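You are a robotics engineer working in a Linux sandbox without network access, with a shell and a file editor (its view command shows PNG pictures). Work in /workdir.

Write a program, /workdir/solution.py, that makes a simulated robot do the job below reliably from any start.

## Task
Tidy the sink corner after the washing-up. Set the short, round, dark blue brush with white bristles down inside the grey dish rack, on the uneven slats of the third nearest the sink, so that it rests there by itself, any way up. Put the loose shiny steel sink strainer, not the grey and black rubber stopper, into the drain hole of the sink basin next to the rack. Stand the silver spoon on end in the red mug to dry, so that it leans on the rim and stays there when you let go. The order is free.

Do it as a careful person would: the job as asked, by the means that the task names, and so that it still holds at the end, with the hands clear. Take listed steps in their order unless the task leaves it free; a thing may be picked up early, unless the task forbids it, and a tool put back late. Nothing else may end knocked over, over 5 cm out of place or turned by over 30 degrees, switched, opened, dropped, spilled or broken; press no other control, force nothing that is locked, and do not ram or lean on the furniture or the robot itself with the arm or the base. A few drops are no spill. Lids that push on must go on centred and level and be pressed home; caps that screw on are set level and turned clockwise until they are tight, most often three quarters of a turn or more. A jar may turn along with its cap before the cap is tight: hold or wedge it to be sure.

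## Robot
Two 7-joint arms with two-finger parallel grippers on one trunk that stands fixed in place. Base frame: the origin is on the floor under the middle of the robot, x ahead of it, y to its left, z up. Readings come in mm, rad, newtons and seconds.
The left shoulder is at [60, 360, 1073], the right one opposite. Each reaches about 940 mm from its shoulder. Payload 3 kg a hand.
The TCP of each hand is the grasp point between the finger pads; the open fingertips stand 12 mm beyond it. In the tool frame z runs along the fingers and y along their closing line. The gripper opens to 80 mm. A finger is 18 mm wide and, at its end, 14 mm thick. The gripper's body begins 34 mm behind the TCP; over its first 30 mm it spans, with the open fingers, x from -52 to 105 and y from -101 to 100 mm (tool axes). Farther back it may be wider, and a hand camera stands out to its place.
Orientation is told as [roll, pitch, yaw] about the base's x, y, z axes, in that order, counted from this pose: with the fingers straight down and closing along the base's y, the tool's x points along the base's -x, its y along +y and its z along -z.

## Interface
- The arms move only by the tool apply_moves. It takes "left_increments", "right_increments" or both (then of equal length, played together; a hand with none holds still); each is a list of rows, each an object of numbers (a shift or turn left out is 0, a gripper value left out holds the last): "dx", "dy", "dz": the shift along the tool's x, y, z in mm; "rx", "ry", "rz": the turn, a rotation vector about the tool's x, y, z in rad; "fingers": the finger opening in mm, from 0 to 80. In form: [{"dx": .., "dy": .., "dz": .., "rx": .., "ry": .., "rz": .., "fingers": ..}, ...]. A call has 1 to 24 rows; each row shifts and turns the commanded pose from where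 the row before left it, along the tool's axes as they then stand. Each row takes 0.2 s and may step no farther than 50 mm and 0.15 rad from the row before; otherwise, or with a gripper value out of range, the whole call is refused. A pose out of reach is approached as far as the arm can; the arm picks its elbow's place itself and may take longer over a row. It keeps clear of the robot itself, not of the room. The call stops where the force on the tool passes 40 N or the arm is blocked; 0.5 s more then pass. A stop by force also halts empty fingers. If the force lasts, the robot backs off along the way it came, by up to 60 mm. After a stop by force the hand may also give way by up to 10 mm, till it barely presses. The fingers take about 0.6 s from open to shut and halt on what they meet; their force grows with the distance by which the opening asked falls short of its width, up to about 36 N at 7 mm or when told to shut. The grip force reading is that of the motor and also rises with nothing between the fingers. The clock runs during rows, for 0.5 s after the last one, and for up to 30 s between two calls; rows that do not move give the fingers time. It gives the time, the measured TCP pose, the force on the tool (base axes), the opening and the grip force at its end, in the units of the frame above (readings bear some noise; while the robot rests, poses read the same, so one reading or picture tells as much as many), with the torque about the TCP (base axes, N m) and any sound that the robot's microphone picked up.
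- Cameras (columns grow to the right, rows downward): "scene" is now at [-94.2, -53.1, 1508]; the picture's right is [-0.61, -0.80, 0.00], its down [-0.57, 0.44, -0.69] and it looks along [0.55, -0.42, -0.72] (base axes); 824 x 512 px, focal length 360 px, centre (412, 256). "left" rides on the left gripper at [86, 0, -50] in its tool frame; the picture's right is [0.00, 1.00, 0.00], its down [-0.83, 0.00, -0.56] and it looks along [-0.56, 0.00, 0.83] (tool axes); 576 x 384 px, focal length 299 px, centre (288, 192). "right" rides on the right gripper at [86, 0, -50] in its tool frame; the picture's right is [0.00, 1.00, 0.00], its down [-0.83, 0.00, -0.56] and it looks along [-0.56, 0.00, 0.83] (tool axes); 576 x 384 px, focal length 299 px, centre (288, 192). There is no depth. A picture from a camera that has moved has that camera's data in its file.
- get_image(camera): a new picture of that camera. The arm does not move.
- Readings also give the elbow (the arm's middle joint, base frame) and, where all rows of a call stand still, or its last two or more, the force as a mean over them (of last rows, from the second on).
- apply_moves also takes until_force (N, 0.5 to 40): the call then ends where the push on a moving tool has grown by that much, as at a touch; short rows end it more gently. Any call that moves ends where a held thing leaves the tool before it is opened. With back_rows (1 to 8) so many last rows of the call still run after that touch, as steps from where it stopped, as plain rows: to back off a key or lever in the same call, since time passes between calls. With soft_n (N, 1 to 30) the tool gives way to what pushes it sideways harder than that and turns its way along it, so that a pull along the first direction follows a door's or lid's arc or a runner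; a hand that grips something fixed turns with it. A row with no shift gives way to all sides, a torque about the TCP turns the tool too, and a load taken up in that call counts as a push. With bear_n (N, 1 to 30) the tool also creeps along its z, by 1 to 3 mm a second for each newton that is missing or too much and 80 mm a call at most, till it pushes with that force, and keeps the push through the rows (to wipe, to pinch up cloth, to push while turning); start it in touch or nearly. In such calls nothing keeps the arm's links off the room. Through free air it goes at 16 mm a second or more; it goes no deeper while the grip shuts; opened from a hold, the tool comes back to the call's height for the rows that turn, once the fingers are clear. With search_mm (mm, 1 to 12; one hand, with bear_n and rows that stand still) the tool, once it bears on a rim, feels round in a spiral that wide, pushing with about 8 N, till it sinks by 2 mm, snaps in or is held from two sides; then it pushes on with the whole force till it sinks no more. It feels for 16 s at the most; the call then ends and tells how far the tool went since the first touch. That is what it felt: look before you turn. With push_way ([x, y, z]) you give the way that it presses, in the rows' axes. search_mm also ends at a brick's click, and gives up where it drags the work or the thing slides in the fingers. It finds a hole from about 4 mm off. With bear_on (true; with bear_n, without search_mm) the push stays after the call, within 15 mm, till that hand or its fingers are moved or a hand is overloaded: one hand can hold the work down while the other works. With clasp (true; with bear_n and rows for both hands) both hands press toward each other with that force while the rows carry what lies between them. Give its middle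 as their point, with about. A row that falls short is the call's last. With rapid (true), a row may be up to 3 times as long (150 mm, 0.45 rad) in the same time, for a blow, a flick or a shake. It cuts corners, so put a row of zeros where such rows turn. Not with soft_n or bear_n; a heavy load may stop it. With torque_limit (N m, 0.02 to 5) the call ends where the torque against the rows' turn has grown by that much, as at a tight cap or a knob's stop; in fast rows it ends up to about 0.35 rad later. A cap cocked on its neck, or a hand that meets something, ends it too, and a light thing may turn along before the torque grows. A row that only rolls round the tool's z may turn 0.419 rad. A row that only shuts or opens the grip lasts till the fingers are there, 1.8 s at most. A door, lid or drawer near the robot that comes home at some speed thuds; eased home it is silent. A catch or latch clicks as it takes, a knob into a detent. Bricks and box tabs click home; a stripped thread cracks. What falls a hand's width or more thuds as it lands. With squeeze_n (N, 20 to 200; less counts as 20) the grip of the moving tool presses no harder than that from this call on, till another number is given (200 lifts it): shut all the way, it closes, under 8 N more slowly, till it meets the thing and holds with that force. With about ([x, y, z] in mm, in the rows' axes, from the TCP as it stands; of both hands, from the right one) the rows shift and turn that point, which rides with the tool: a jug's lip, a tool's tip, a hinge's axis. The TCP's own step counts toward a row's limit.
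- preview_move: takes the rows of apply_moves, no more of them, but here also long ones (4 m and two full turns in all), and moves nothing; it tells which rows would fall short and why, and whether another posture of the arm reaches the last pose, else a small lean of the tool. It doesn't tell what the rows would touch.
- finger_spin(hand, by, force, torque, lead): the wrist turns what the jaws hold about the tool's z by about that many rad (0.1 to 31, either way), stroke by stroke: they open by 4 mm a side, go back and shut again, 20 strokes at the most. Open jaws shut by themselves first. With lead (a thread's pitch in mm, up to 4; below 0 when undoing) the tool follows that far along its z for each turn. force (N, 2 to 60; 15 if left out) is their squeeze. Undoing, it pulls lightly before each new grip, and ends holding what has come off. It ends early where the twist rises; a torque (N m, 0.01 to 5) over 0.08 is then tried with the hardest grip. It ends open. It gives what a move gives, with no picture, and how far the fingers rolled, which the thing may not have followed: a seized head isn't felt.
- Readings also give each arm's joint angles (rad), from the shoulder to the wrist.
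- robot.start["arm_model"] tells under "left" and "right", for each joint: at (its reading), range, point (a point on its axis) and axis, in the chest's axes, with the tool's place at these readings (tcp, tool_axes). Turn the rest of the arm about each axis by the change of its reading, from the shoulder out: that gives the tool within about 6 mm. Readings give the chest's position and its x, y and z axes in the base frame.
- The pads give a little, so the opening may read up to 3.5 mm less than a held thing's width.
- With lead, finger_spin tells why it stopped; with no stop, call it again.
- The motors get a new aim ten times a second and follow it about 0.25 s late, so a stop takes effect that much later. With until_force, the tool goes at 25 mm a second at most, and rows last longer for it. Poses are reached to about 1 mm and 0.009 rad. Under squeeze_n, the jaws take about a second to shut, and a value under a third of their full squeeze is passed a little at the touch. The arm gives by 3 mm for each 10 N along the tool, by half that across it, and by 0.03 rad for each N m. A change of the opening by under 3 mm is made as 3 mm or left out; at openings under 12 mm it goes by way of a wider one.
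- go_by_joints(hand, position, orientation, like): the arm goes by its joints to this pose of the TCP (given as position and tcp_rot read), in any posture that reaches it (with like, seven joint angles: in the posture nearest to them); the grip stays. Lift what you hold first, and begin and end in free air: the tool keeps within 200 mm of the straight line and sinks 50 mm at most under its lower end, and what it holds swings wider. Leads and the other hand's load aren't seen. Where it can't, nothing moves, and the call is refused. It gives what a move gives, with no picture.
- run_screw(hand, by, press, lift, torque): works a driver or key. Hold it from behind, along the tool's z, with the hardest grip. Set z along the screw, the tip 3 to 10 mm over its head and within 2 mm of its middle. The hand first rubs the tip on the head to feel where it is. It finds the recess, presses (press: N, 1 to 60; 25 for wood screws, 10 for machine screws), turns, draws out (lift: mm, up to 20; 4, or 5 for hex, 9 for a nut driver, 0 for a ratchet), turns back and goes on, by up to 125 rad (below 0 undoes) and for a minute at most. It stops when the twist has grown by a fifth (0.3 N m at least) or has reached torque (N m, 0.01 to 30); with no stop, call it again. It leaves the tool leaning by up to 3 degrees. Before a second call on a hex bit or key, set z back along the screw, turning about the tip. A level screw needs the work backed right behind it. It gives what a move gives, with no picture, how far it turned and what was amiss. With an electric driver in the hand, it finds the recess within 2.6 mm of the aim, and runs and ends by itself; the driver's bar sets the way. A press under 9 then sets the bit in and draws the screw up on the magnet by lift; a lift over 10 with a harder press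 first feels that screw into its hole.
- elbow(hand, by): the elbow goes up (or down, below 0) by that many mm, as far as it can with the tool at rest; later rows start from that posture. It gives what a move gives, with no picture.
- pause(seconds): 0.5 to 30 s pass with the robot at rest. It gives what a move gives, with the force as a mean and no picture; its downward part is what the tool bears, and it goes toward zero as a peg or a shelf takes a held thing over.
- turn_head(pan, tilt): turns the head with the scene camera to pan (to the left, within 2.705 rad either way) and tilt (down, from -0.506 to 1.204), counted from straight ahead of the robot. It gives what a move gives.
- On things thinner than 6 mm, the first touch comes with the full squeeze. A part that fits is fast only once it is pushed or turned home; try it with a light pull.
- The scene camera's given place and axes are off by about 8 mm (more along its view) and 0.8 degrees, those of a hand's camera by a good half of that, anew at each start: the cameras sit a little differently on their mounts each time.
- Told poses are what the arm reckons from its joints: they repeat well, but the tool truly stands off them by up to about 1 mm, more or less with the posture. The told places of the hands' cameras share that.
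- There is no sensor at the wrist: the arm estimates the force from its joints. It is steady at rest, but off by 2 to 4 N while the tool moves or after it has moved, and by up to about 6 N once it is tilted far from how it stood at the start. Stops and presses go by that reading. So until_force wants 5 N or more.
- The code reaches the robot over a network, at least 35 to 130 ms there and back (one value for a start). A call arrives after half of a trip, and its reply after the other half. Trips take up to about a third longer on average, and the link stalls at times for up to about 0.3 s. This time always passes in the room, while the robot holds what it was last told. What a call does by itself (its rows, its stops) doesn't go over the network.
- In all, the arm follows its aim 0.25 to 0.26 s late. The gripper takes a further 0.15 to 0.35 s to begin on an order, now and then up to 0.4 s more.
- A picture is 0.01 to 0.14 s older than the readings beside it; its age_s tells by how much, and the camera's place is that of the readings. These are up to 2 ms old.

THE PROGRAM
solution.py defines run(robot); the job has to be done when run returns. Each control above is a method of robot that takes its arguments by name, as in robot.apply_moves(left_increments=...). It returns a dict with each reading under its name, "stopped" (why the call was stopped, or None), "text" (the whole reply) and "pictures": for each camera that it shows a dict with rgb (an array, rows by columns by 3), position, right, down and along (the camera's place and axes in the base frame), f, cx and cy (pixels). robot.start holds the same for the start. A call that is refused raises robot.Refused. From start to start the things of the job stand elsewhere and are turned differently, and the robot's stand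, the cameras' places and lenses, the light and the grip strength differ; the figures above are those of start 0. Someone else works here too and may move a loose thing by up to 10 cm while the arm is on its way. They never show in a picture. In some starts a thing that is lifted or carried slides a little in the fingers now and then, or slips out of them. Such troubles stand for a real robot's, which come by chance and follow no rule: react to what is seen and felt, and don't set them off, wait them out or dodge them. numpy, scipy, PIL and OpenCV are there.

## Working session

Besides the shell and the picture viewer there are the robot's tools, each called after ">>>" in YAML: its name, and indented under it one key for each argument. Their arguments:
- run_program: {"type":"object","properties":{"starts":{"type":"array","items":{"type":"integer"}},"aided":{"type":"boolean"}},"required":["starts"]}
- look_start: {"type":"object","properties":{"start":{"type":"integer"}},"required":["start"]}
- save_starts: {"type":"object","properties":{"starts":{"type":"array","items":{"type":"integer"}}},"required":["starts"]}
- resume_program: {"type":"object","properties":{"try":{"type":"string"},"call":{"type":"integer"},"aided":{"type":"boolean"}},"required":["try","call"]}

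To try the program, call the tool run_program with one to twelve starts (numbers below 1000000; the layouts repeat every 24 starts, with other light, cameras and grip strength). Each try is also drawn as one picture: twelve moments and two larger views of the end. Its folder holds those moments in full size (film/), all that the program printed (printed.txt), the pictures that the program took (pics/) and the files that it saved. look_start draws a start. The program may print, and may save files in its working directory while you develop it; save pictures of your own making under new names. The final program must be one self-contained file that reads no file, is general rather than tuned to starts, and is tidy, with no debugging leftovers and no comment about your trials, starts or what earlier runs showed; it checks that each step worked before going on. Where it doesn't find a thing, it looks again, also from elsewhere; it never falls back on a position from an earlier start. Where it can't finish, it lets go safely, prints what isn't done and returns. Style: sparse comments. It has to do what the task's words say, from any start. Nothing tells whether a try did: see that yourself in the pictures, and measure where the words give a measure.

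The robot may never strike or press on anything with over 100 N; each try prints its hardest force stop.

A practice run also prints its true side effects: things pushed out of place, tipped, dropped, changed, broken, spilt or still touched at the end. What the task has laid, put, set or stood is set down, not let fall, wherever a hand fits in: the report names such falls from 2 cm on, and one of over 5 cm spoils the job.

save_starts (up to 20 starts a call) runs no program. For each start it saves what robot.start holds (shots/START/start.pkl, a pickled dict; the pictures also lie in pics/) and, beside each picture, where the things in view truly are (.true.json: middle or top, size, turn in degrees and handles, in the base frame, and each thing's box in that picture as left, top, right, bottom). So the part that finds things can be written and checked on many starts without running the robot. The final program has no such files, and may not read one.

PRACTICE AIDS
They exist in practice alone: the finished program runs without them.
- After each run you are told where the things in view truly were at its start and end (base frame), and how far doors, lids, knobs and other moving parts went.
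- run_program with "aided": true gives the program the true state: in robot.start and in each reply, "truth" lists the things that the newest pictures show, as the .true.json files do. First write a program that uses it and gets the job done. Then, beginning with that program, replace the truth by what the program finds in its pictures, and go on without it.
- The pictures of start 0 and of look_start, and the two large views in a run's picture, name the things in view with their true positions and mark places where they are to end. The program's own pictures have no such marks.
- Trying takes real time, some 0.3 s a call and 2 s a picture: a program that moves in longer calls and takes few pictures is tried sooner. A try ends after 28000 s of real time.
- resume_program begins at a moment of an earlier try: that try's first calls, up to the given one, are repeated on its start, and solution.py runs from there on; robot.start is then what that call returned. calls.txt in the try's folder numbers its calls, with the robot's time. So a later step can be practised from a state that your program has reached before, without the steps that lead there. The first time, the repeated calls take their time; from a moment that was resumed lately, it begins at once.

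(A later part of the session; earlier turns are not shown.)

>>> run_program:
  starts: [1032,1033,1034,1035,1036,1037,1038,1039,1040,1041,1042,1043]

```text
start 1032: the program ran to its end; ended at 326 s after 201 calls; force stops 0; side effects: none; picture: runs/054_start1032/film.png
truly, at the start (base frame, mm): palm brush middle [817.0, -501.0, 958.0], turned -6.0 degrees; dish rack top [669.0, -186.0, 941.0], turned -90.0 degrees; basket strainer middle [821.0, -595.0, 951.0], turned -89.0 degrees; basket drain hole top [559.0, -549.0, 728.0], turned -90.0 degrees; spoon middle [381.0, -22.0, 919.0], turned -10.0 degrees; red mug top [389.0, -186.0, 917.0], turned 80.0 degrees; mug middle [392.0, -168.0, 957.0], turned 80.0 degrees; pull-down spray head middle [636.0, -569.0, 1147.0], slid to -0.0 (shut 0.0, open 75.0); dish rack middle [689.0, -85.0, 979.0], turned -90.0 degrees
truly, at the end (base frame, mm): palm brush middle [634.0, -187.0, 971.0], turned 180.0 degrees; dish rack top [669.0, -186.0, 941.0], turned -90.0 degrees; basket strainer middle [558.0, -550.0, 735.0], turned -30.0 degrees; basket drain hole top [559.0, -549.0, 728.0], turned -90.0 degrees; spoon middle [393.0, -159.0, 992.0], turned -99.0 degrees; red mug top [389.0, -186.0, 917.0], turned 80.0 degrees; pull-down spray head middle [636.0, -569.0, 1147.0], slid to -0.0 (shut 0.0, open 75.0)
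truly, parts that move: pull-down spray head slides from 0 (shut) to 75 (open) mm: -0 at the start, -0 to -0 on the way, -0 at the end; brush soap button slides from 0 (shut) to 6 (open) mm: -0 at the start, -0 to -0 on the way, -0 at the end; tap spout turns from -45 (shut) to 48 (open) degrees: -45.1 at the start, -45.1 to -45.1 on the way, -45.1 at the end; tap lever turns from 0 (shut) to 42 (open) degrees: -0 at the start, -0 to -0 on the way, -0 at the end; tap heat knob turns from 0 (shut) to 90 (open) degrees: -0 at the start, -0 to -0 on the way, -0 at the end; spray button slides from 0 (shut) to 2 (open) mm: -0 at the start, -0 to -0 on the way, -0 at the end; left sink cupboard door turns from 0 (shut) to 108 (open) degrees: 0 at the start, 0 to 0 on the way, 0 at the end; pan cupboard door turns from 0 (shut) to 108 (open) degrees: 0 at the start, 0 to 0 on the way, 0 at the end
Done.

start 1033: the program ran to its end; ended at 310 s after 190 calls; force stops 0; side effects: none; picture: runs/054_start1033/film.png
truly, at the start (base frame, mm): palm brush middle [767.0, -452.0, 958.0], turned -6.0 degrees; dish rack top [619.0, -136.0, 941.0], turned -90.0 degrees; basket strainer middle [771.0, -545.0, 951.0], turned -89.0 degrees; basket drain hole top [508.0, -499.0, 728.0], turned -90.0 degrees; spoon middle [293.0, 5.0, 919.0], turned 10.0 degrees; pull-down spray head middle [586.0, -519.0, 1147.0], slid to -0.0 (shut 0.0, open 75.0); mug middle [340.0, -142.0, 957.0], turned 114.0 degrees; tap spout middle [691.0, -621.0, 1252.0], turned to -45.1 degrees (shut -45.0, open 48.0); dish rack middle [639.0, -36.0, 979.0], turned -90.0 degrees; tea towel middle [431.0, 275.0, 913.0], its own corners [[305.0, 365.0, 911.0], [303.0, 359.0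, 913.0], [313.0, 360.0, 914.0], [314.0, 363.0, 916.0]], 26% lying open; brush soap button middle [772.0, -404.0, 957.0], slid to -0.0 (shut 0.0, open 6.0); disposer stopper middle [742.0, -326.0, 930.0], turned -90.0 degrees; tap lever middle [699.0, -771.0, 990.0], turned to -0.0 degrees (shut 0.0, open 42.0)
truly, at the end (base frame, mm): palm brush middle [612.0, -133.0, 971.0], turned 1.0 degrees; dish rack top [619.0, -136.0, 941.0], turned -90.0 degrees; basket strainer middle [510.0, -500.0, 735.0], turned -56.0 degrees; basket drain hole top [508.0, -499.0, 728.0], turned -90.0 degrees; spoon middle [338.0, -133.0, 992.0], turned -73.0 degrees; pull-down spray head middle [586.0, -519.0, 1147.0], slid to -0.0 (shut 0.0, open 75.0); tap spout middle [691.0, -621.0, 1252.0], turned to -45.1 degrees (shut -45.0, open 48.0)
truly, parts that move: pull-down spray head slides from 0 (shut) to 75 (open) mm: -0 at the start, -0 to -0 on the way, -0 at the end; tap spout turns from -45 (shut) to 48 (open) degrees: -45.1 at the start, -45.1 to -45.1 on the way, -45.1 at the end; brush soap button slides from 0 (shut) to 6 (open) mm: -0 at the start, -0 to -0 on the way, -0 at the end; tap lever turns from 0 (shut) to 42 (open) degrees: -0 at the start, -0 to -0 on the way, -0 at the end; tap heat knob turns from 0 (shut) to 90 (open) degrees: -0 at the start, -0 to -0 on the way, -0 at the end; left sink cupboard door turns from 0 (shut) to 108 (open) degrees: 0 at the start, 0 to 0 on the way, 0 at the end; pan cupboard door turns from 0 (shut) to 108 (open) degrees: 0 at the start, 0 to 0 on the way, 0 at the end
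strainer: the strainer has slipped out of the fingers
Done.

start 1034: the program ran to its end; ended at 410 s after 240 calls; force stops 0; side effects: none; picture: runs/054_start1034/film.png
truly, at the start (base frame, mm): palm brush middle [817.0, -152.0, 958.0], turned -6.0 degrees; dish rack top [669.0, 164.0, 941.0], turned -90.0 degrees; basket strainer middle [821.0, -245.0, 951.0], turned -89.0 degrees; basket drain hole top [559.0, -199.0, 728.0], turned -90.0 degrees; spoon middle [369.0, 368.0, 919.0], turned -160.0 degrees; pull-down spray head middle [636.0, -219.0, 1147.0], slid to -0.0 (shut 0.0, open 75.0); spray button middle [640.0, -235.0, 1134.0], slid to -0.0 (shut 0.0, open 2.0); tap spout middle [741.0, -321.0, 1252.0], turned to -45.1 degrees (shut -45.0, open 48.0); dish rack middle [689.0, 264.0, 979.0], turned -90.0 degrees; mug middle [350.0, 107.0, 957.0], turned 72.0 degrees; tea towel middle [481.0, 575.0, 913.0], its own corners [[355.0, 665.0, 911.0], [353.0, 659.0, 913.0], [363.0, 660.0, 914.0], [364.0, 663.0, 916.0]], 26% lying open; tap lever middle [749.0, -471.0, 990.0], turned to -0.0 degrees (shut 0.0, open 42.0)
truly, at the end (base frame, mm): palm brush middle [661.0, 164.0, 971.0], turned 17.0 degrees; dish rack top [669.0, 164.0, 941.0], turned -90.0 degrees; basket strainer middle [558.0, -199.0, 735.0], turned -30.0 degrees; basket drain hole top [559.0, -199.0, 728.0], turned -90.0 degrees; spoon middle [368.0, 78.0, 993.0], turned 154.0 degrees; tea towel middle [481.0, 575.0, 913.0], its own corners [[355.0, 665.0, 911.0], [353.0, 659.0, 913.0], [363.0, 660.0, 914.0], [364.0, 663.0, 916.0]], 26% lying open
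truly, parts that move: pull-down spray head slides from 0 (shut) to 75 (open) mm: -0 at the start, -0 to -0 on the way, -0 at the end; spray button slides from 0 (shut) to 2 (open) mm: -0 at the start, -0 to -0 on the way, -0 at the end; tap spout turns from -45 (shut) to 48 (open) degrees: -45.1 at the start, -45.1 to -45.1 on the way, -45.1 at the end; tap lever turns from 0 (shut) to 42 (open) degrees: -0 at the start, -0 to -0 on the way, -0 at the end; tap heat knob turns from 0 (shut) to 90 (open) degrees: -0 at the start, -0 to -0 on the way, -0 at the end; brush soap button slides from 0 (shut) to 6 (open) mm: -0 at the start, -0 to -0 on the way, -0 at the end; left sink cupboard door turns from 0 (shut) to 108 (open) degrees: 0 at the start, 0 to 0 on the way, 0 at the end; pan cupboard door turns from 0 (shut) to 108 (open) degrees: 0 at the start, 0 to 0 on the way, 0 at the end
spoon: the spoon has slipped out of the fingers
Done.

start 1035: the program ran to its end; ended at 392 s after 240 calls; force stops 0; side effects: none; picture: runs/054_start1035/film.png
truly, at the start (base frame, mm): palm brush middle [767.0, -552.0, 958.0], turned -6.0 degrees; dish rack top [619.0, -236.0, 941.0], turned -90.0 degrees; basket strainer middle [771.0, -645.0, 951.0], turned -89.0 degrees; basket drain hole top [508.0, -599.0, 728.0], turned -90.0 degrees; spoon middle [337.0, -28.0, 919.0], turned -174.0 degrees; pull-down spray head middle [586.0, -619.0, 1147.0], slid to -0.0 (shut 0.0, open 75.0); dish rack middle [639.0, -136.0, 979.0], turned -90.0 degrees; mug middle [249.0, -244.0, 957.0], turned 84.0 degrees; tea towel middle [431.0, 175.0, 913.0], its own corners [[305.0, 265.0, 911.0], [303.0, 259.0, 913.0], [313.0, 260.0, 914.0], [314.0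, 263.0, 916.0]], 26% lying open
truly, at the end (base frame, mm): palm brush middle [614.0, -236.0, 971.0], turned 0.0 degrees; dish rack top [619.0, -236.0, 941.0], turned -90.0 degrees; basket strainer middle [509.0, -598.0, 735.0], turned -140.0 degrees; basket drain hole top [508.0, -599.0, 728.0], turned -90.0 degrees; spoon middle [236.0, -238.0, 993.0], turned -65.0 degrees; pull-down spray head middle [586.0, -619.0, 1147.0], slid to -0.0 (shut 0.0, open 75.0); mug middle [249.0, -244.0, 957.0], turned 84.0 degrees
truly, parts that move: pull-down spray head slides from 0 (shut) to 75 (open) mm: -0 at the start, -0 to -0 on the way, -0 at the end; tap spout turns from -45 (shut) to 48 (open) degrees: -45.1 at the start, -45.1 to -45.1 on the way, -45.1 at the end; brush soap button slides from 0 (shut) to 6 (open) mm: -0 at the start, -0 to -0 on the way, -0 at the end; tap lever turns from 0 (shut) to 42 (open) degrees: -0 at the start, -0 to -0 on the way, -0 at the end; tap heat knob turns from 0 (shut) to 90 (open) degrees: -0 at the start, -0 to -0 on the way, -0 at the end; left sink cupboard door turns from 0 (shut) to 108 (open) degrees: 0 at the start, 0 to 0 on the way, 0 at the end; pan cupboard door turns from 0 (shut) to 108 (open) degrees: 0 at the start, 0 to 0 on the way, 0 at the end
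spoon: the spoon has slipped out of the fingers
Done.

start 1036: the program ran to its end; ended at 341 s after 202 calls; force stops 0; side effects: none; picture: runs/054_start1036/film.png
truly, at the start (base frame, mm): palm brush middle [917.0, -252.0, 958.0], turned -6.0 degrees; dish rack top [769.0, 64.0, 941.0], turned -90.0 degrees; basket strainer middle [921.0, -345.0, 951.0], turned -89.0 degrees; basket drain hole top [659.0, -299.0, 728.0], turned -90.0 degrees; spoon middle [484.0, 241.0, 919.0], turned 117.0 degrees; pull-down spray head middle [736.0, -319.0, 1147.0], slid to -0.0 (shut 0.0, open 75.0); spray button middle [740.0, -335.0, 1134.0], slid to -0.0 (shut 0.0, open 2.0); mug middle [413.0, 7.0, 957.0], turned -68.0 degrees; tap spout middle [841.0, -421.0, 1252.0], turned to -45.1 degrees (shut -45.0, open 48.0); dish rack middle [789.0, 164.0, 979.0], turned -90.0 degrees; tea towel middle [581.0, 475.0, 913.0], its own corners [[455.0, 565.0, 911.0], [453.0, 559.0, 913.0], [463.0, 560.0, 914.0], [464.0, 563.0, 916.0]], 26% lying open; tap lever middle [849.0, -571.0, 990.0], turned to -0.0 degrees (shut 0.0, open 42.0)
truly, at the end (base frame, mm): palm brush middle [760.0, 68.0, 970.0], turned 24.0 degrees; dish rack top [769.0, 64.0, 941.0], turned -90.0 degrees; basket strainer middle [660.0, -300.0, 735.0], turned 135.0 degrees; basket drain hole top [659.0, -299.0, 728.0], turned -90.0 degrees; spoon middle [417.0, -1.0, 993.0], turned 110.0 degrees; tea towel middle [581.0, 475.0, 913.0], its own corners [[455.0, 565.0, 911.0], [453.0, 559.0, 913.0], [463.0, 560.0, 914.0], [464.0, 563.0, 916.0]], 26% lying open
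truly, parts that move: pull-down spray head slides from 0 (shut) to 75 (open) mm: -0 at the start, -0 to -0 on the way, -0 at the end; spray button slides from 0 (shut) to 2 (open) mm: -0 at the start, -0 to -0 on the way, -0 at the end; tap spout turns from -45 (shut) to 48 (open) degrees: -45.1 at the start, -45.1 to -45.1 on the way, -45.1 at the end; tap lever turns from 0 (shut) to 42 (open) degrees: -0 at the start, -0 to -0 on the way, -0 at the end; brush soap button slides from 0 (shut) to 6 (open) mm: -0 at the start, -0 to -0 on the way, -0 at the end; tap heat knob turns from 0 (shut) to 90 (open) degrees: -0 at the start, -0 to -0 on the way, -0 at the end; left sink cupboard door turns from 0 (shut) to 108 (open) degrees: 0 at the start, 0 to 0 on the way, 0 at the end; pan cupboard door turns from 0 (shut) to 108 (open) degrees: 0 at the start, 0 to 0 on the way, 0 at the end
Done.

start 1037: the program ran to its end; ended at 465 s after 271 calls; force stops 0; side effects: none; picture: runs/054_start1037/film.png
truly, at the start (base frame, mm): palm brush middle [867.0, -301.0, 958.0], turned -6.0 degrees; dish rack top [719.0, 14.0, 941.0], turned -90.0 degrees; basket strainer middle [871.0, -395.0, 951.0], turned -89.0 degrees; basket drain hole top [609.0, -349.0, 728.0], turned -90.0 degrees; spoon middle [400.0, 268.0, 919.0], turned -168.0 degrees; pull-down spray head middle [686.0, -369.0, 1147.0], slid to -0.0 (shut 0.0, open 75.0); spray button middle [690.0, -385.0, 1134.0], slid to -0.0 (shut 0.0, open 2.0); tap spout middle [791.0, -471.0, 1252.0], turned to -45.1 degrees (shut -45.0, open 48.0); dish rack middle [739.0, 115.0, 979.0], turned -90.0 degrees; tea towel middle [531.0, 425.0, 913.0], its own corners [[405.0, 515.0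, 911.0], [403.0, 509.0, 913.0], [413.0, 510.0, 914.0], [414.0, 513.0, 916.0]], 26% lying open; mug middle [386.0, 45.0, 957.0], turned 66.0 degrees; tap lever middle [799.0, -621.0, 990.0], turned to -0.0 degrees (shut 0.0, open 42.0); rack cutlery cup middle [912.0, -8.0, 969.0], turned -90.0 degrees; tap heat knob middle [852.0, -616.0, 991.0], turned to -0.0 degrees (shut 0.0, open 90.0); ribbed drip mat middle [831.0, -552.0, 923.0], turned -90.0 degrees; brush soap button middle [872.0, -254.0, 957.0], slid to -0.0 (shut 0.0, open 6.0)
truly, at the end (base frame, mm): palm brush middle [682.0, 11.0, 971.0], turned 1.0 degrees; basket strainer middle [609.0, -349.0, 735.0], turned 35.0 degrees; basket drain hole top [609.0, -349.0, 728.0], turned -90.0 degrees; spoon middle [395.0, -2.0, 999.0], turned 116.0 degrees; tea towel middle [531.0, 425.0, 913.0], its own corners [[405.0, 515.0, 911.0], [403.0, 509.0, 913.0], [413.0, 510.0, 914.0], [414.0, 513.0, 916.0]], 26% lying open
truly, parts that move: pull-down spray head slides from 0 (shut) to 75 (open) mm: -0 at the start, -0 to -0 on the way, -0 at the end; spray button slides from 0 (shut) to 2 (open) mm: -0 at the start, -0 to -0 on the way, -0 at the end; tap spout turns from -45 (shut) to 48 (open) degrees: -45.1 at the start, -45.1 to -45.1 on the way, -45.1 at the end; tap lever turns from 0 (shut) to 42 (open) degrees: -0 at the start, -0 to -0 on the way, -0 at the end; tap heat knob turns from 0 (shut) to 90 (open) degrees: -0 at the start, -0 to -0 on the way, -0 at the end; brush soap button slides from 0 (shut) to 6 (open) mm: -0 at the start, -0 to -0 on the way, -0 at the end; left sink cupboard door turns from 0 (shut) to 108 (open) degrees: 0 at the start, 0 to 0 on the way, 0 at the end; pan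 cupboard door turns from 0 (shut) to 108 (open) degrees: 0 at the start, 0 to 0 on the way, 0 at the end
spoon: the spoon is not where it was
spoon: stopped (left hand): the held thing left the tool; the commanded pose is now the measured one
spoon: the spoon has slipped out of the fingers
Done.

start 1038: the program ran to its end; ended at 329 s after 198 calls; force stops 0; side effects: none; picture: runs/054_start1038/film.png
truly, at the start (base frame, mm): palm brush middle [767.0, -452.0, 958.0], turned -6.0 degrees; dish rack top [619.0, -136.0, 941.0], turned -90.0 degrees; basket strainer middle [771.0, -545.0, 951.0], turned -89.0 degrees; basket drain hole top [508.0, -499.0, 728.0], turned -90.0 degrees; spoon middle [273.0, 51.0, 919.0], turned -103.0 degrees; pull-down spray head middle [586.0, -519.0, 1147.0], slid to -0.0 (shut 0.0, open 75.0); dish rack middle [639.0, -36.0, 979.0], turned -90.0 degrees; mug middle [339.0, -123.0, 957.0], turned -23.0 degrees; rack cutlery cup middle [812.0, -158.0, 969.0], turned -90.0 degrees; brush soap button middle [772.0, -404.0, 957.0], slid to -0.0 (shut 0.0, open 6.0); tea towel middle [431.0, 275.0, 913.0], its own corners [[305.0, 365.0, 911.0], [303.0, 359.0, 913.0], [313.0, 360.0, 914.0], [314.0, 363.0, 916.0]], 26% lying open; disposer stopper middle [742.0, -326.0, 930.0], turned -90.0 degrees; tap lever middle [699.0, -771.0, 990.0], turned to -0.0 degrees (shut 0.0, open 42.0); ribbed drip mat middle [731.0, -702.0, 923.0], turned -90.0 degrees
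truly, at the end (base frame, mm): palm brush middle [599.0, -139.0, 971.0], turned 3.0 degrees; dish rack top [619.0, -136.0, 941.0], turned -90.0 degrees; basket strainer middle [509.0, -499.0, 735.0], turned 19.0 degrees; basket drain hole top [508.0, -499.0, 728.0], turned -90.0 degrees; spoon middle [298.0, -107.0, 992.0], turned -21.0 degrees; pull-down spray head middle [586.0, -519.0, 1147.0], slid to -0.0 (shut 0.0, open 75.0); tap spout middle [691.0, -621.0, 1252.0], turned to -45.1 degrees (shut -45.0, open 48.0)
truly, parts that move: pull-down spray head slides from 0 (shut) to 75 (open) mm: -0 at the start, -0 to -0 on the way, -0 at the end; brush soap button slides from 0 (shut) to 6 (open) mm: -0 at the start, -0 to -0 on the way, -0 at the end; tap lever turns from 0 (shut) to 42 (open) degrees: -0 at the start, -0 to -0 on the way, -0 at the end; tap spout turns from -45 (shut) to 48 (open) degrees: -45.1 at the start, -45.1 to -45.1 on the way, -45.1 at the end; tap heat knob turns from 0 (shut) to 90 (open) degrees: -0 at the start, -0 to -0 on the way, -0 at the end; left sink cupboard door turns from 0 (shut) to 108 (open) degrees: 0 at the start, 0 to 0 on the way, 0 at the end; pan cupboard door turns from 0 (shut) to 108 (open) degrees: 0 at the start, 0 to 0 on the way, 0 at the end
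Done.

start 1039: the program ran to its end; ended at 346 s after 209 calls; force stops 0; side effects: none; picture: runs/054_start1039/film.png
truly, at the start (base frame, mm): palm brush middle [767.0, -302.0, 958.0], turned -6.0 degrees; dish rack top [619.0, 14.0, 941.0], turned -90.0 degrees; basket strainer middle [771.0, -395.0, 951.0], turned -89.0 degrees; basket drain hole top [509.0, -349.0, 728.0], turned -90.0 degrees; spoon middle [286.0, 234.0, 919.0], turned -23.0 degrees; pull-down spray head middle [586.0, -369.0, 1147.0], slid to -0.0 (shut 0.0, open 75.0); spray button middle [590.0, -385.0, 1134.0], slid to -0.0 (shut 0.0, open 2.0); tap spout middle [691.0, -471.0, 1252.0], turned to -45.1 degrees (shut -45.0, open 48.0); dish rack middle [639.0, 114.0, 979.0], turned -90.0 degrees; mug middle [310.0, 39.0, 957.0], turned -53.0 degrees; brush soap button middle [772.0, -254.0, 957.0], slid to -0.0 (shut 0.0, open 6.0); rack cutlery cup middle [812.0, -8.0, 969.0], turned -90.0 degrees; tap lever middle [699.0, -621.0, 990.0], turned to -0.0 degrees (shut 0.0, open 42.0); disposer stopper middle [742.0, -176.0, 930.0], turned -90.0 degrees; ribbed drip mat middle [731.0, -552.0, 923.0], turned -90.0 degrees; tap heat knob middle [752.0, -616.0, 991.0], turned to -0.0 degrees (shut 0.0, open 90.0)
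truly, at the end (base frame, mm): palm brush middle [607.0, 15.0, 971.0], turned 2.0 degrees; dish rack top [619.0, 14.0, 941.0], turned -90.0 degrees; basket strainer middle [507.0, -347.0, 735.0], turned -144.0 degrees; basket drain hole top [509.0, -349.0, 728.0], turned -90.0 degrees; spoon middle [287.0, 29.0, 993.0], turned 64.0 degrees; tea towel middle [431.0, 425.0, 913.0], its own corners [[305.0, 515.0, 911.0], [303.0, 509.0, 913.0], [313.0, 510.0, 914.0], [314.0, 513.0, 916.0]], 26% lying open; pull-down spray head middle [586.0, -369.0, 1147.0], slid to -0.0 (shut 0.0, open 75.0); tap spout middle [691.0, -471.0, 1252.0], turned to -45.1 degrees (shut -45.0, open 48.0)
truly, parts that move: pull-down spray head slides from 0 (shut) to 75 (open) mm: -0 at the start, -0 to -0 on the way, -0 at the end; spray button slides from 0 (shut) to 2 (open) mm: -0 at the start, -0 to -0 on the way, -0 at the end; tap spout turns from -45 (shut) to 48 (open) degrees: -45.1 at the start, -45.1 to -45.1 on the way, -45.1 at the end; brush soap button slides from 0 (shut) to 6 (open) mm: -0 at the start, -0 to -0 on the way, -0 at the end; tap lever turns from 0 (shut) to 42 (open) degrees: -0 at the start, -0 to -0 on the way, -0 at the end; tap heat knob turns from 0 (shut) to 90 (open) degrees: -0 at the start, -0 to -0 on the way, -0 at the end; left sink cupboard door turns from 0 (shut) to 108 (open) degrees: 0 at the start, 0 to 0 on the way, 0 at the end; pan cupboard door turns from 0 (shut) to 108 (open) degrees: 0 at the start, 0 to 0 on the way, 0 at the end
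Done.

start 1040: the program ran to its end; ended at 337 s after 205 calls; force stops 0; side effects: none; picture: runs/054_start1040/film.png
truly, at the start (base frame, mm): palm brush middle [767.0, -501.0, 958.0], turned -6.0 degrees; dish rack top [619.0, -186.0, 941.0], turned -90.0 degrees; basket strainer middle [771.0, -595.0, 951.0], turned -89.0 degrees; basket drain hole top [509.0, -549.0, 728.0], turned -90.0 degrees; spoon middle [328.0, -80.0, 919.0], turned 21.0 degrees; pull-down spray head middle [586.0, -569.0, 1147.0], slid to -0.0 (shut 0.0, open 75.0); dish rack middle [639.0, -85.0, 979.0], turned -90.0 degrees; mug middle [310.0, -247.0, 957.0], turned 102.0 degrees; tea towel middle [431.0, 225.0, 913.0], its own corners [[305.0, 315.0, 911.0], [303.0, 309.0, 913.0], [313.0, 310.0, 914.0], [314.0, 313.0, 916.0]], 26% lying open; disposer stopper middle [742.0, -376.0, 930.0], turned -90.0 degrees; rack cutlery cup middle [812.0, -208.0, 969.0], turned -90.0 degrees; brush soap button middle [772.0, -454.0, 957.0], slid to -0.0 (shut 0.0, open 6.0)
truly, at the end (base frame, mm): palm brush middle [637.0, -188.0, 971.0], turned 1.0 degrees; dish rack top [619.0, -186.0, 941.0], turned -90.0 degrees; basket strainer middle [509.0, -547.0, 735.0], turned 14.0 degrees; basket drain hole top [509.0, -549.0, 728.0], turned -90.0 degrees; spoon middle [300.0, -242.0, 992.0], turned -58.0 degrees; red mug top [314.0, -264.0, 917.0], turned 102.0 degrees; pull-down spray head middle [586.0, -569.0, 1147.0], slid to -0.0 (shut 0.0, open 75.0); tap spout middle [691.0, -671.0, 1252.0], turned to -45.1 degrees (shut -45.0, open 48.0); mug middle [310.0, -247.0, 957.0], turned 102.0 degrees
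truly, parts that move: pull-down spray head slides from 0 (shut) to 75 (open) mm: -0 at the start, -0 to -0 on the way, -0 at the end; brush soap button slides from 0 (shut) to 6 (open) mm: -0 at the start, -0 to -0 on the way, -0 at the end; tap spout turns from -45 (shut) to 48 (open) degrees: -45.1 at the start, -45.1 to -45.1 on the way, -45.1 at the end; tap lever turns from 0 (shut) to 42 (open) degrees: -0 at the start, -0 to -0 on the way, -0 at the end; tap heat knob turns from 0 (shut) to 90 (open) degrees: -0 at the start, -0 to -0 on the way, -0 at the end; spray button slides from 0 (shut) to 2 (open) mm: -0 at the start, -0 to -0 on the way, -0 at the end; left sink cupboard door turns from 0 (shut) to 108 (open) degrees: 0 at the start, 0 to 0 on the way, 0 at the end; pan cupboard door turns from 0 (shut) to 108 (open) degrees: 0 at the start, 0 to 0 on the way, 0 at the end
Done.

start 1041: the program ran to its end; ended at 324 s after 195 calls; force stops 0; side effects: none; picture: runs/054_start1041/film.png
truly, at the start (base frame, mm): palm brush middle [817.0, -352.0, 958.0], turned -6.0 degrees; dish rack top [669.0, -36.0, 941.0], turned -90.0 degrees; basket strainer middle [821.0, -445.0, 951.0], turned -89.0 degrees; basket drain hole top [559.0, -399.0, 728.0], turned -90.0 degrees; spoon middle [340.0, 171.0, 919.0], turned -6.0 degrees; pull-down spray head middle [636.0, -419.0, 1147.0], slid to -0.0 (shut 0.0, open 75.0); spray button middle [640.0, -435.0, 1134.0], slid to -0.0 (shut 0.0, open 2.0); dish rack middle [689.0, 64.0, 979.0], turned -90.0 degrees; tap spout middle [741.0, -521.0, 1252.0], turned to -45.1 degrees (shut -45.0, open 48.0); rack cutlery cup middle [862.0, -58.0, 969.0], turned -90.0 degrees; tea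 towel middle [481.0, 375.0, 913.0], its own corners [[355.0, 465.0, 911.0], [353.0, 459.0, 913.0], [363.0, 460.0, 914.0], [364.0, 463.0, 916.0]], 26% lying open; mug middle [320.0, -49.0, 957.0], turned -144.0 degrees; tap lever middle [749.0, -671.0, 990.0], turned to -0.0 degrees (shut 0.0, open 42.0)
truly, at the end (base frame, mm): palm brush middle [664.0, -27.0, 971.0], turned -153.0 degrees; dish rack top [669.0, -36.0, 941.0], turned -90.0 degrees; basket strainer middle [559.0, -400.0, 735.0], turned 8.0 degrees; basket drain hole top [559.0, -399.0, 728.0], turned -90.0 degrees; spoon middle [360.0, -32.0, 992.0], turned -163.0 degrees; pull-down spray head middle [636.0, -419.0, 1147.0], slid to -0.0 (shut 0.0, open 75.0); tea towel middle [481.0, 375.0, 913.0], its own corners [[355.0, 465.0, 911.0], [353.0, 459.0, 913.0], [363.0, 460.0, 914.0], [364.0, 463.0, 916.0]], 26% lying open
truly, parts that move: pull-down spray head slides from 0 (shut) to 75 (open) mm: -0 at the start, -0 to -0 on the way, -0 at the end; spray button slides from 0 (shut) to 2 (open) mm: -0 at the start, -0 to -0 on the way, -0 at the end; tap spout turns from -45 (shut) to 48 (open) degrees: -45.1 at the start, -45.1 to -45.1 on the way, -45.1 at the end; tap lever turns from 0 (shut) to 42 (open) degrees: -0 at the start, -0 to -0 on the way, -0 at the end; brush soap button slides from 0 (shut) to 6 (open) mm: -0 at the start, -0 to -0 on the way, -0 at the end; tap heat knob turns from 0 (shut) to 90 (open) degrees: -0 at the start, -0 to -0 on the way, -0 at the end; left sink cupboard door turns from 0 (shut) to 108 (open) degrees: 0 at the start, 0 to 0 on the way, 0 at the end; pan cupboard door turns from 0 (shut) to 108 (open) degrees: 0 at the start, 0 to 0 on the way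, 0 at the end
Done.

start 1042: the program ran to its end; ended at 319 s after 188 calls; force stops 0; side effects: none; picture: runs/054_start1042/film.png
truly, at the start (base frame, mm): palm brush middle [767.0, -501.0, 958.0], turned -6.0 degrees; dish rack top [619.0, -186.0, 941.0], turned -90.0 degrees; basket strainer middle [771.0, -595.0, 951.0], turned -89.0 degrees; basket drain hole top [509.0, -549.0, 728.0], turned -90.0 degrees; spoon middle [298.0, -34.0, 919.0], turned 161.0 degrees; dish rack middle [639.0, -85.0, 979.0], turned -90.0 degrees; mug middle [344.0, -225.0, 957.0], turned 65.0 degrees; pull-down spray head middle [586.0, -569.0, 1147.0], slid to -0.0 (shut 0.0, open 75.0); tea towel middle [431.0, 225.0, 913.0], its own corners [[305.0, 315.0, 911.0], [303.0, 309.0, 913.0], [313.0, 310.0, 914.0], [314.0, 313.0, 916.0]], 26% lying open; rack cutlery cup middle [812.0, -208.0, 969.0], turned -90.0 degrees
truly, at the end (base frame, mm): palm brush middle [601.0, -189.0, 971.0], turned 1.0 degrees; dish rack top [619.0, -186.0, 941.0], turned -90.0 degrees; basket strainer middle [509.0, -550.0, 735.0], turned -57.0 degrees; basket drain hole top [509.0, -549.0, 728.0], turned -90.0 degrees; spoon middle [344.0, -274.0, 999.0], turned 105.0 degrees; pull-down spray head middle [586.0, -569.0, 1147.0], slid to -0.0 (shut 0.0, open 75.0); tap spout middle [691.0, -671.0, 1252.0], turned to -45.1 degrees (shut -45.0, open 48.0); mug middle [344.0, -225.0, 957.0], turned 65.0 degrees
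truly, parts that move: pull-down spray head slides from 0 (shut) to 75 (open) mm: -0 at the start, -0 to -0 on the way, -0 at the end; tap spout turns from -45 (shut) to 48 (open) degrees: -45.1 at the start, -45.1 to -45.1 on the way, -45.1 at the end; brush soap button slides from 0 (shut) to 6 (open) mm: -0 at the start, -0 to -0 on the way, -0 at the end; tap lever turns from 0 (shut) to 42 (open) degrees: -0 at the start, -0 to -0 on the way, -0 at the end; tap heat knob turns from 0 (shut) to 90 (open) degrees: -0 at the start, -0 to -0 on the way, -0 at the end; spray button slides from 0 (shut) to 2 (open) mm: -0 at the start, -0 to -0 on the way, -0 at the end; left sink cupboard door turns from 0 (shut) to 108 (open) degrees: 0 at the start, 0 to 0 on the way, 0 at the end; pan cupboard door turns from 0 (shut) to 108 (open) degrees: 0 at the start, 0 to 0 on the way, 0 at the end
Done.

start 1043: the program ran to its end; ended at 452 s after 268 calls; force stops 0; side effects: none; picture: runs/054_start1043/film.png
truly, at the start (base frame, mm): palm brush middle [767.0, -401.0, 958.0], turned -6.0 degrees; dish rack top [619.0, -86.0, 941.0], turned -90.0 degrees; basket strainer middle [771.0, -495.0, 951.0], turned -89.0 degrees; basket drain hole top [509.0, -449.0, 728.0], turned -90.0 degrees; spoon middle [292.0, 139.0, 919.0], turned 154.0 degrees; pull-down spray head middle [586.0, -469.0, 1147.0], slid to -0.0 (shut 0.0, open 75.0); dish rack middle [639.0, 15.0, 979.0], turned -90.0 degrees; tap spout middle [691.0, -571.0, 1252.0], turned to -45.1 degrees (shut -45.0, open 48.0); mug middle [269.0, -151.0, 957.0], turned 126.0 degrees; rack cutlery cup middle [812.0, -108.0, 969.0], turned -90.0 degrees
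truly, at the end (base frame, mm): palm brush middle [601.0, -88.0, 971.0], turned 2.0 degrees; basket strainer middle [509.0, -448.0, 735.0], turned -40.0 degrees; basket drain hole top [509.0, -449.0, 728.0], turned -90.0 degrees; spoon middle [304.0, -179.0, 993.0], turned 148.0 degrees; pull-down spray head middle [586.0, -469.0, 1147.0], slid to -0.0 (shut 0.0, open 75.0); tap spout middle [691.0, -571.0, 1252.0], turned to -45.1 degrees (shut -45.0, open 48.0); tea towel middle [431.0, 325.0, 913.0], its own corners [[305.0, 415.0, 911.0], [303.0, 409.0, 913.0], [313.0, 410.0, 914.0], [314.0, 413.0, 916.0]], 26% lying open
truly, parts that move: pull-down spray head slides from 0 (shut) to 75 (open) mm: -0 at the start, -0 to -0 on the way, -0 at the end; tap spout turns from -45 (shut) to 48 (open) degrees: -45.1 at the start, -45.1 to -45.1 on the way, -45.1 at the end; brush soap button slides from 0 (shut) to 6 (open) mm: -0 at the start, -0 to -0 on the way, -0 at the end; tap lever turns from 0 (shut) to 42 (open) degrees: -0 at the start, -0 to -0 on the way, -0 at the end; tap heat knob turns from 0 (shut) to 90 (open) degrees: -0 at the start, -0 to -0 on the way, -0 at the end; left sink cupboard door turns from 0 (shut) to 108 (open) degrees: 0 at the start, 0 to 0 on the way, 0 at the end; pan cupboard door turns from 0 (shut) to 108 (open) degrees: 0 at the start, 0 to 0 on the way, 0 at the end
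spoon: the spoon has slipped out of the fingers
spoon: the spoon has slipped out of the fingers
Done.
```

```bash
cd /workdir && cat ends.py; python ends.py 054
```

```text
import sys,glob,cv2,numpy as np
ims=[]
for d in sorted(glob.glob(f'runs/{sys.argv[1]}*')):
    f=sorted(glob.glob(d+'/pics/*.png'))[-1]
    im=cv2.imread(f).astype(float); im=(255*np.clip(im/np.percentile(im,99.5),0,1)**.75).astype(np.uint8)
    im=cv2.resize(im,(420,280),interpolation=cv2.INTER_AREA); cv2.putText(im,d[-4:],(4,16),0,.55,(0,255,255),2); ims.append(im)
while len(ims)%3: ims.append(ims[0]*0)
cv2.imwrite('/tmp/a.png',np.vstack([np.hstack(ims[i:i+3]) for i in range(0,len(ims),3)]))
```

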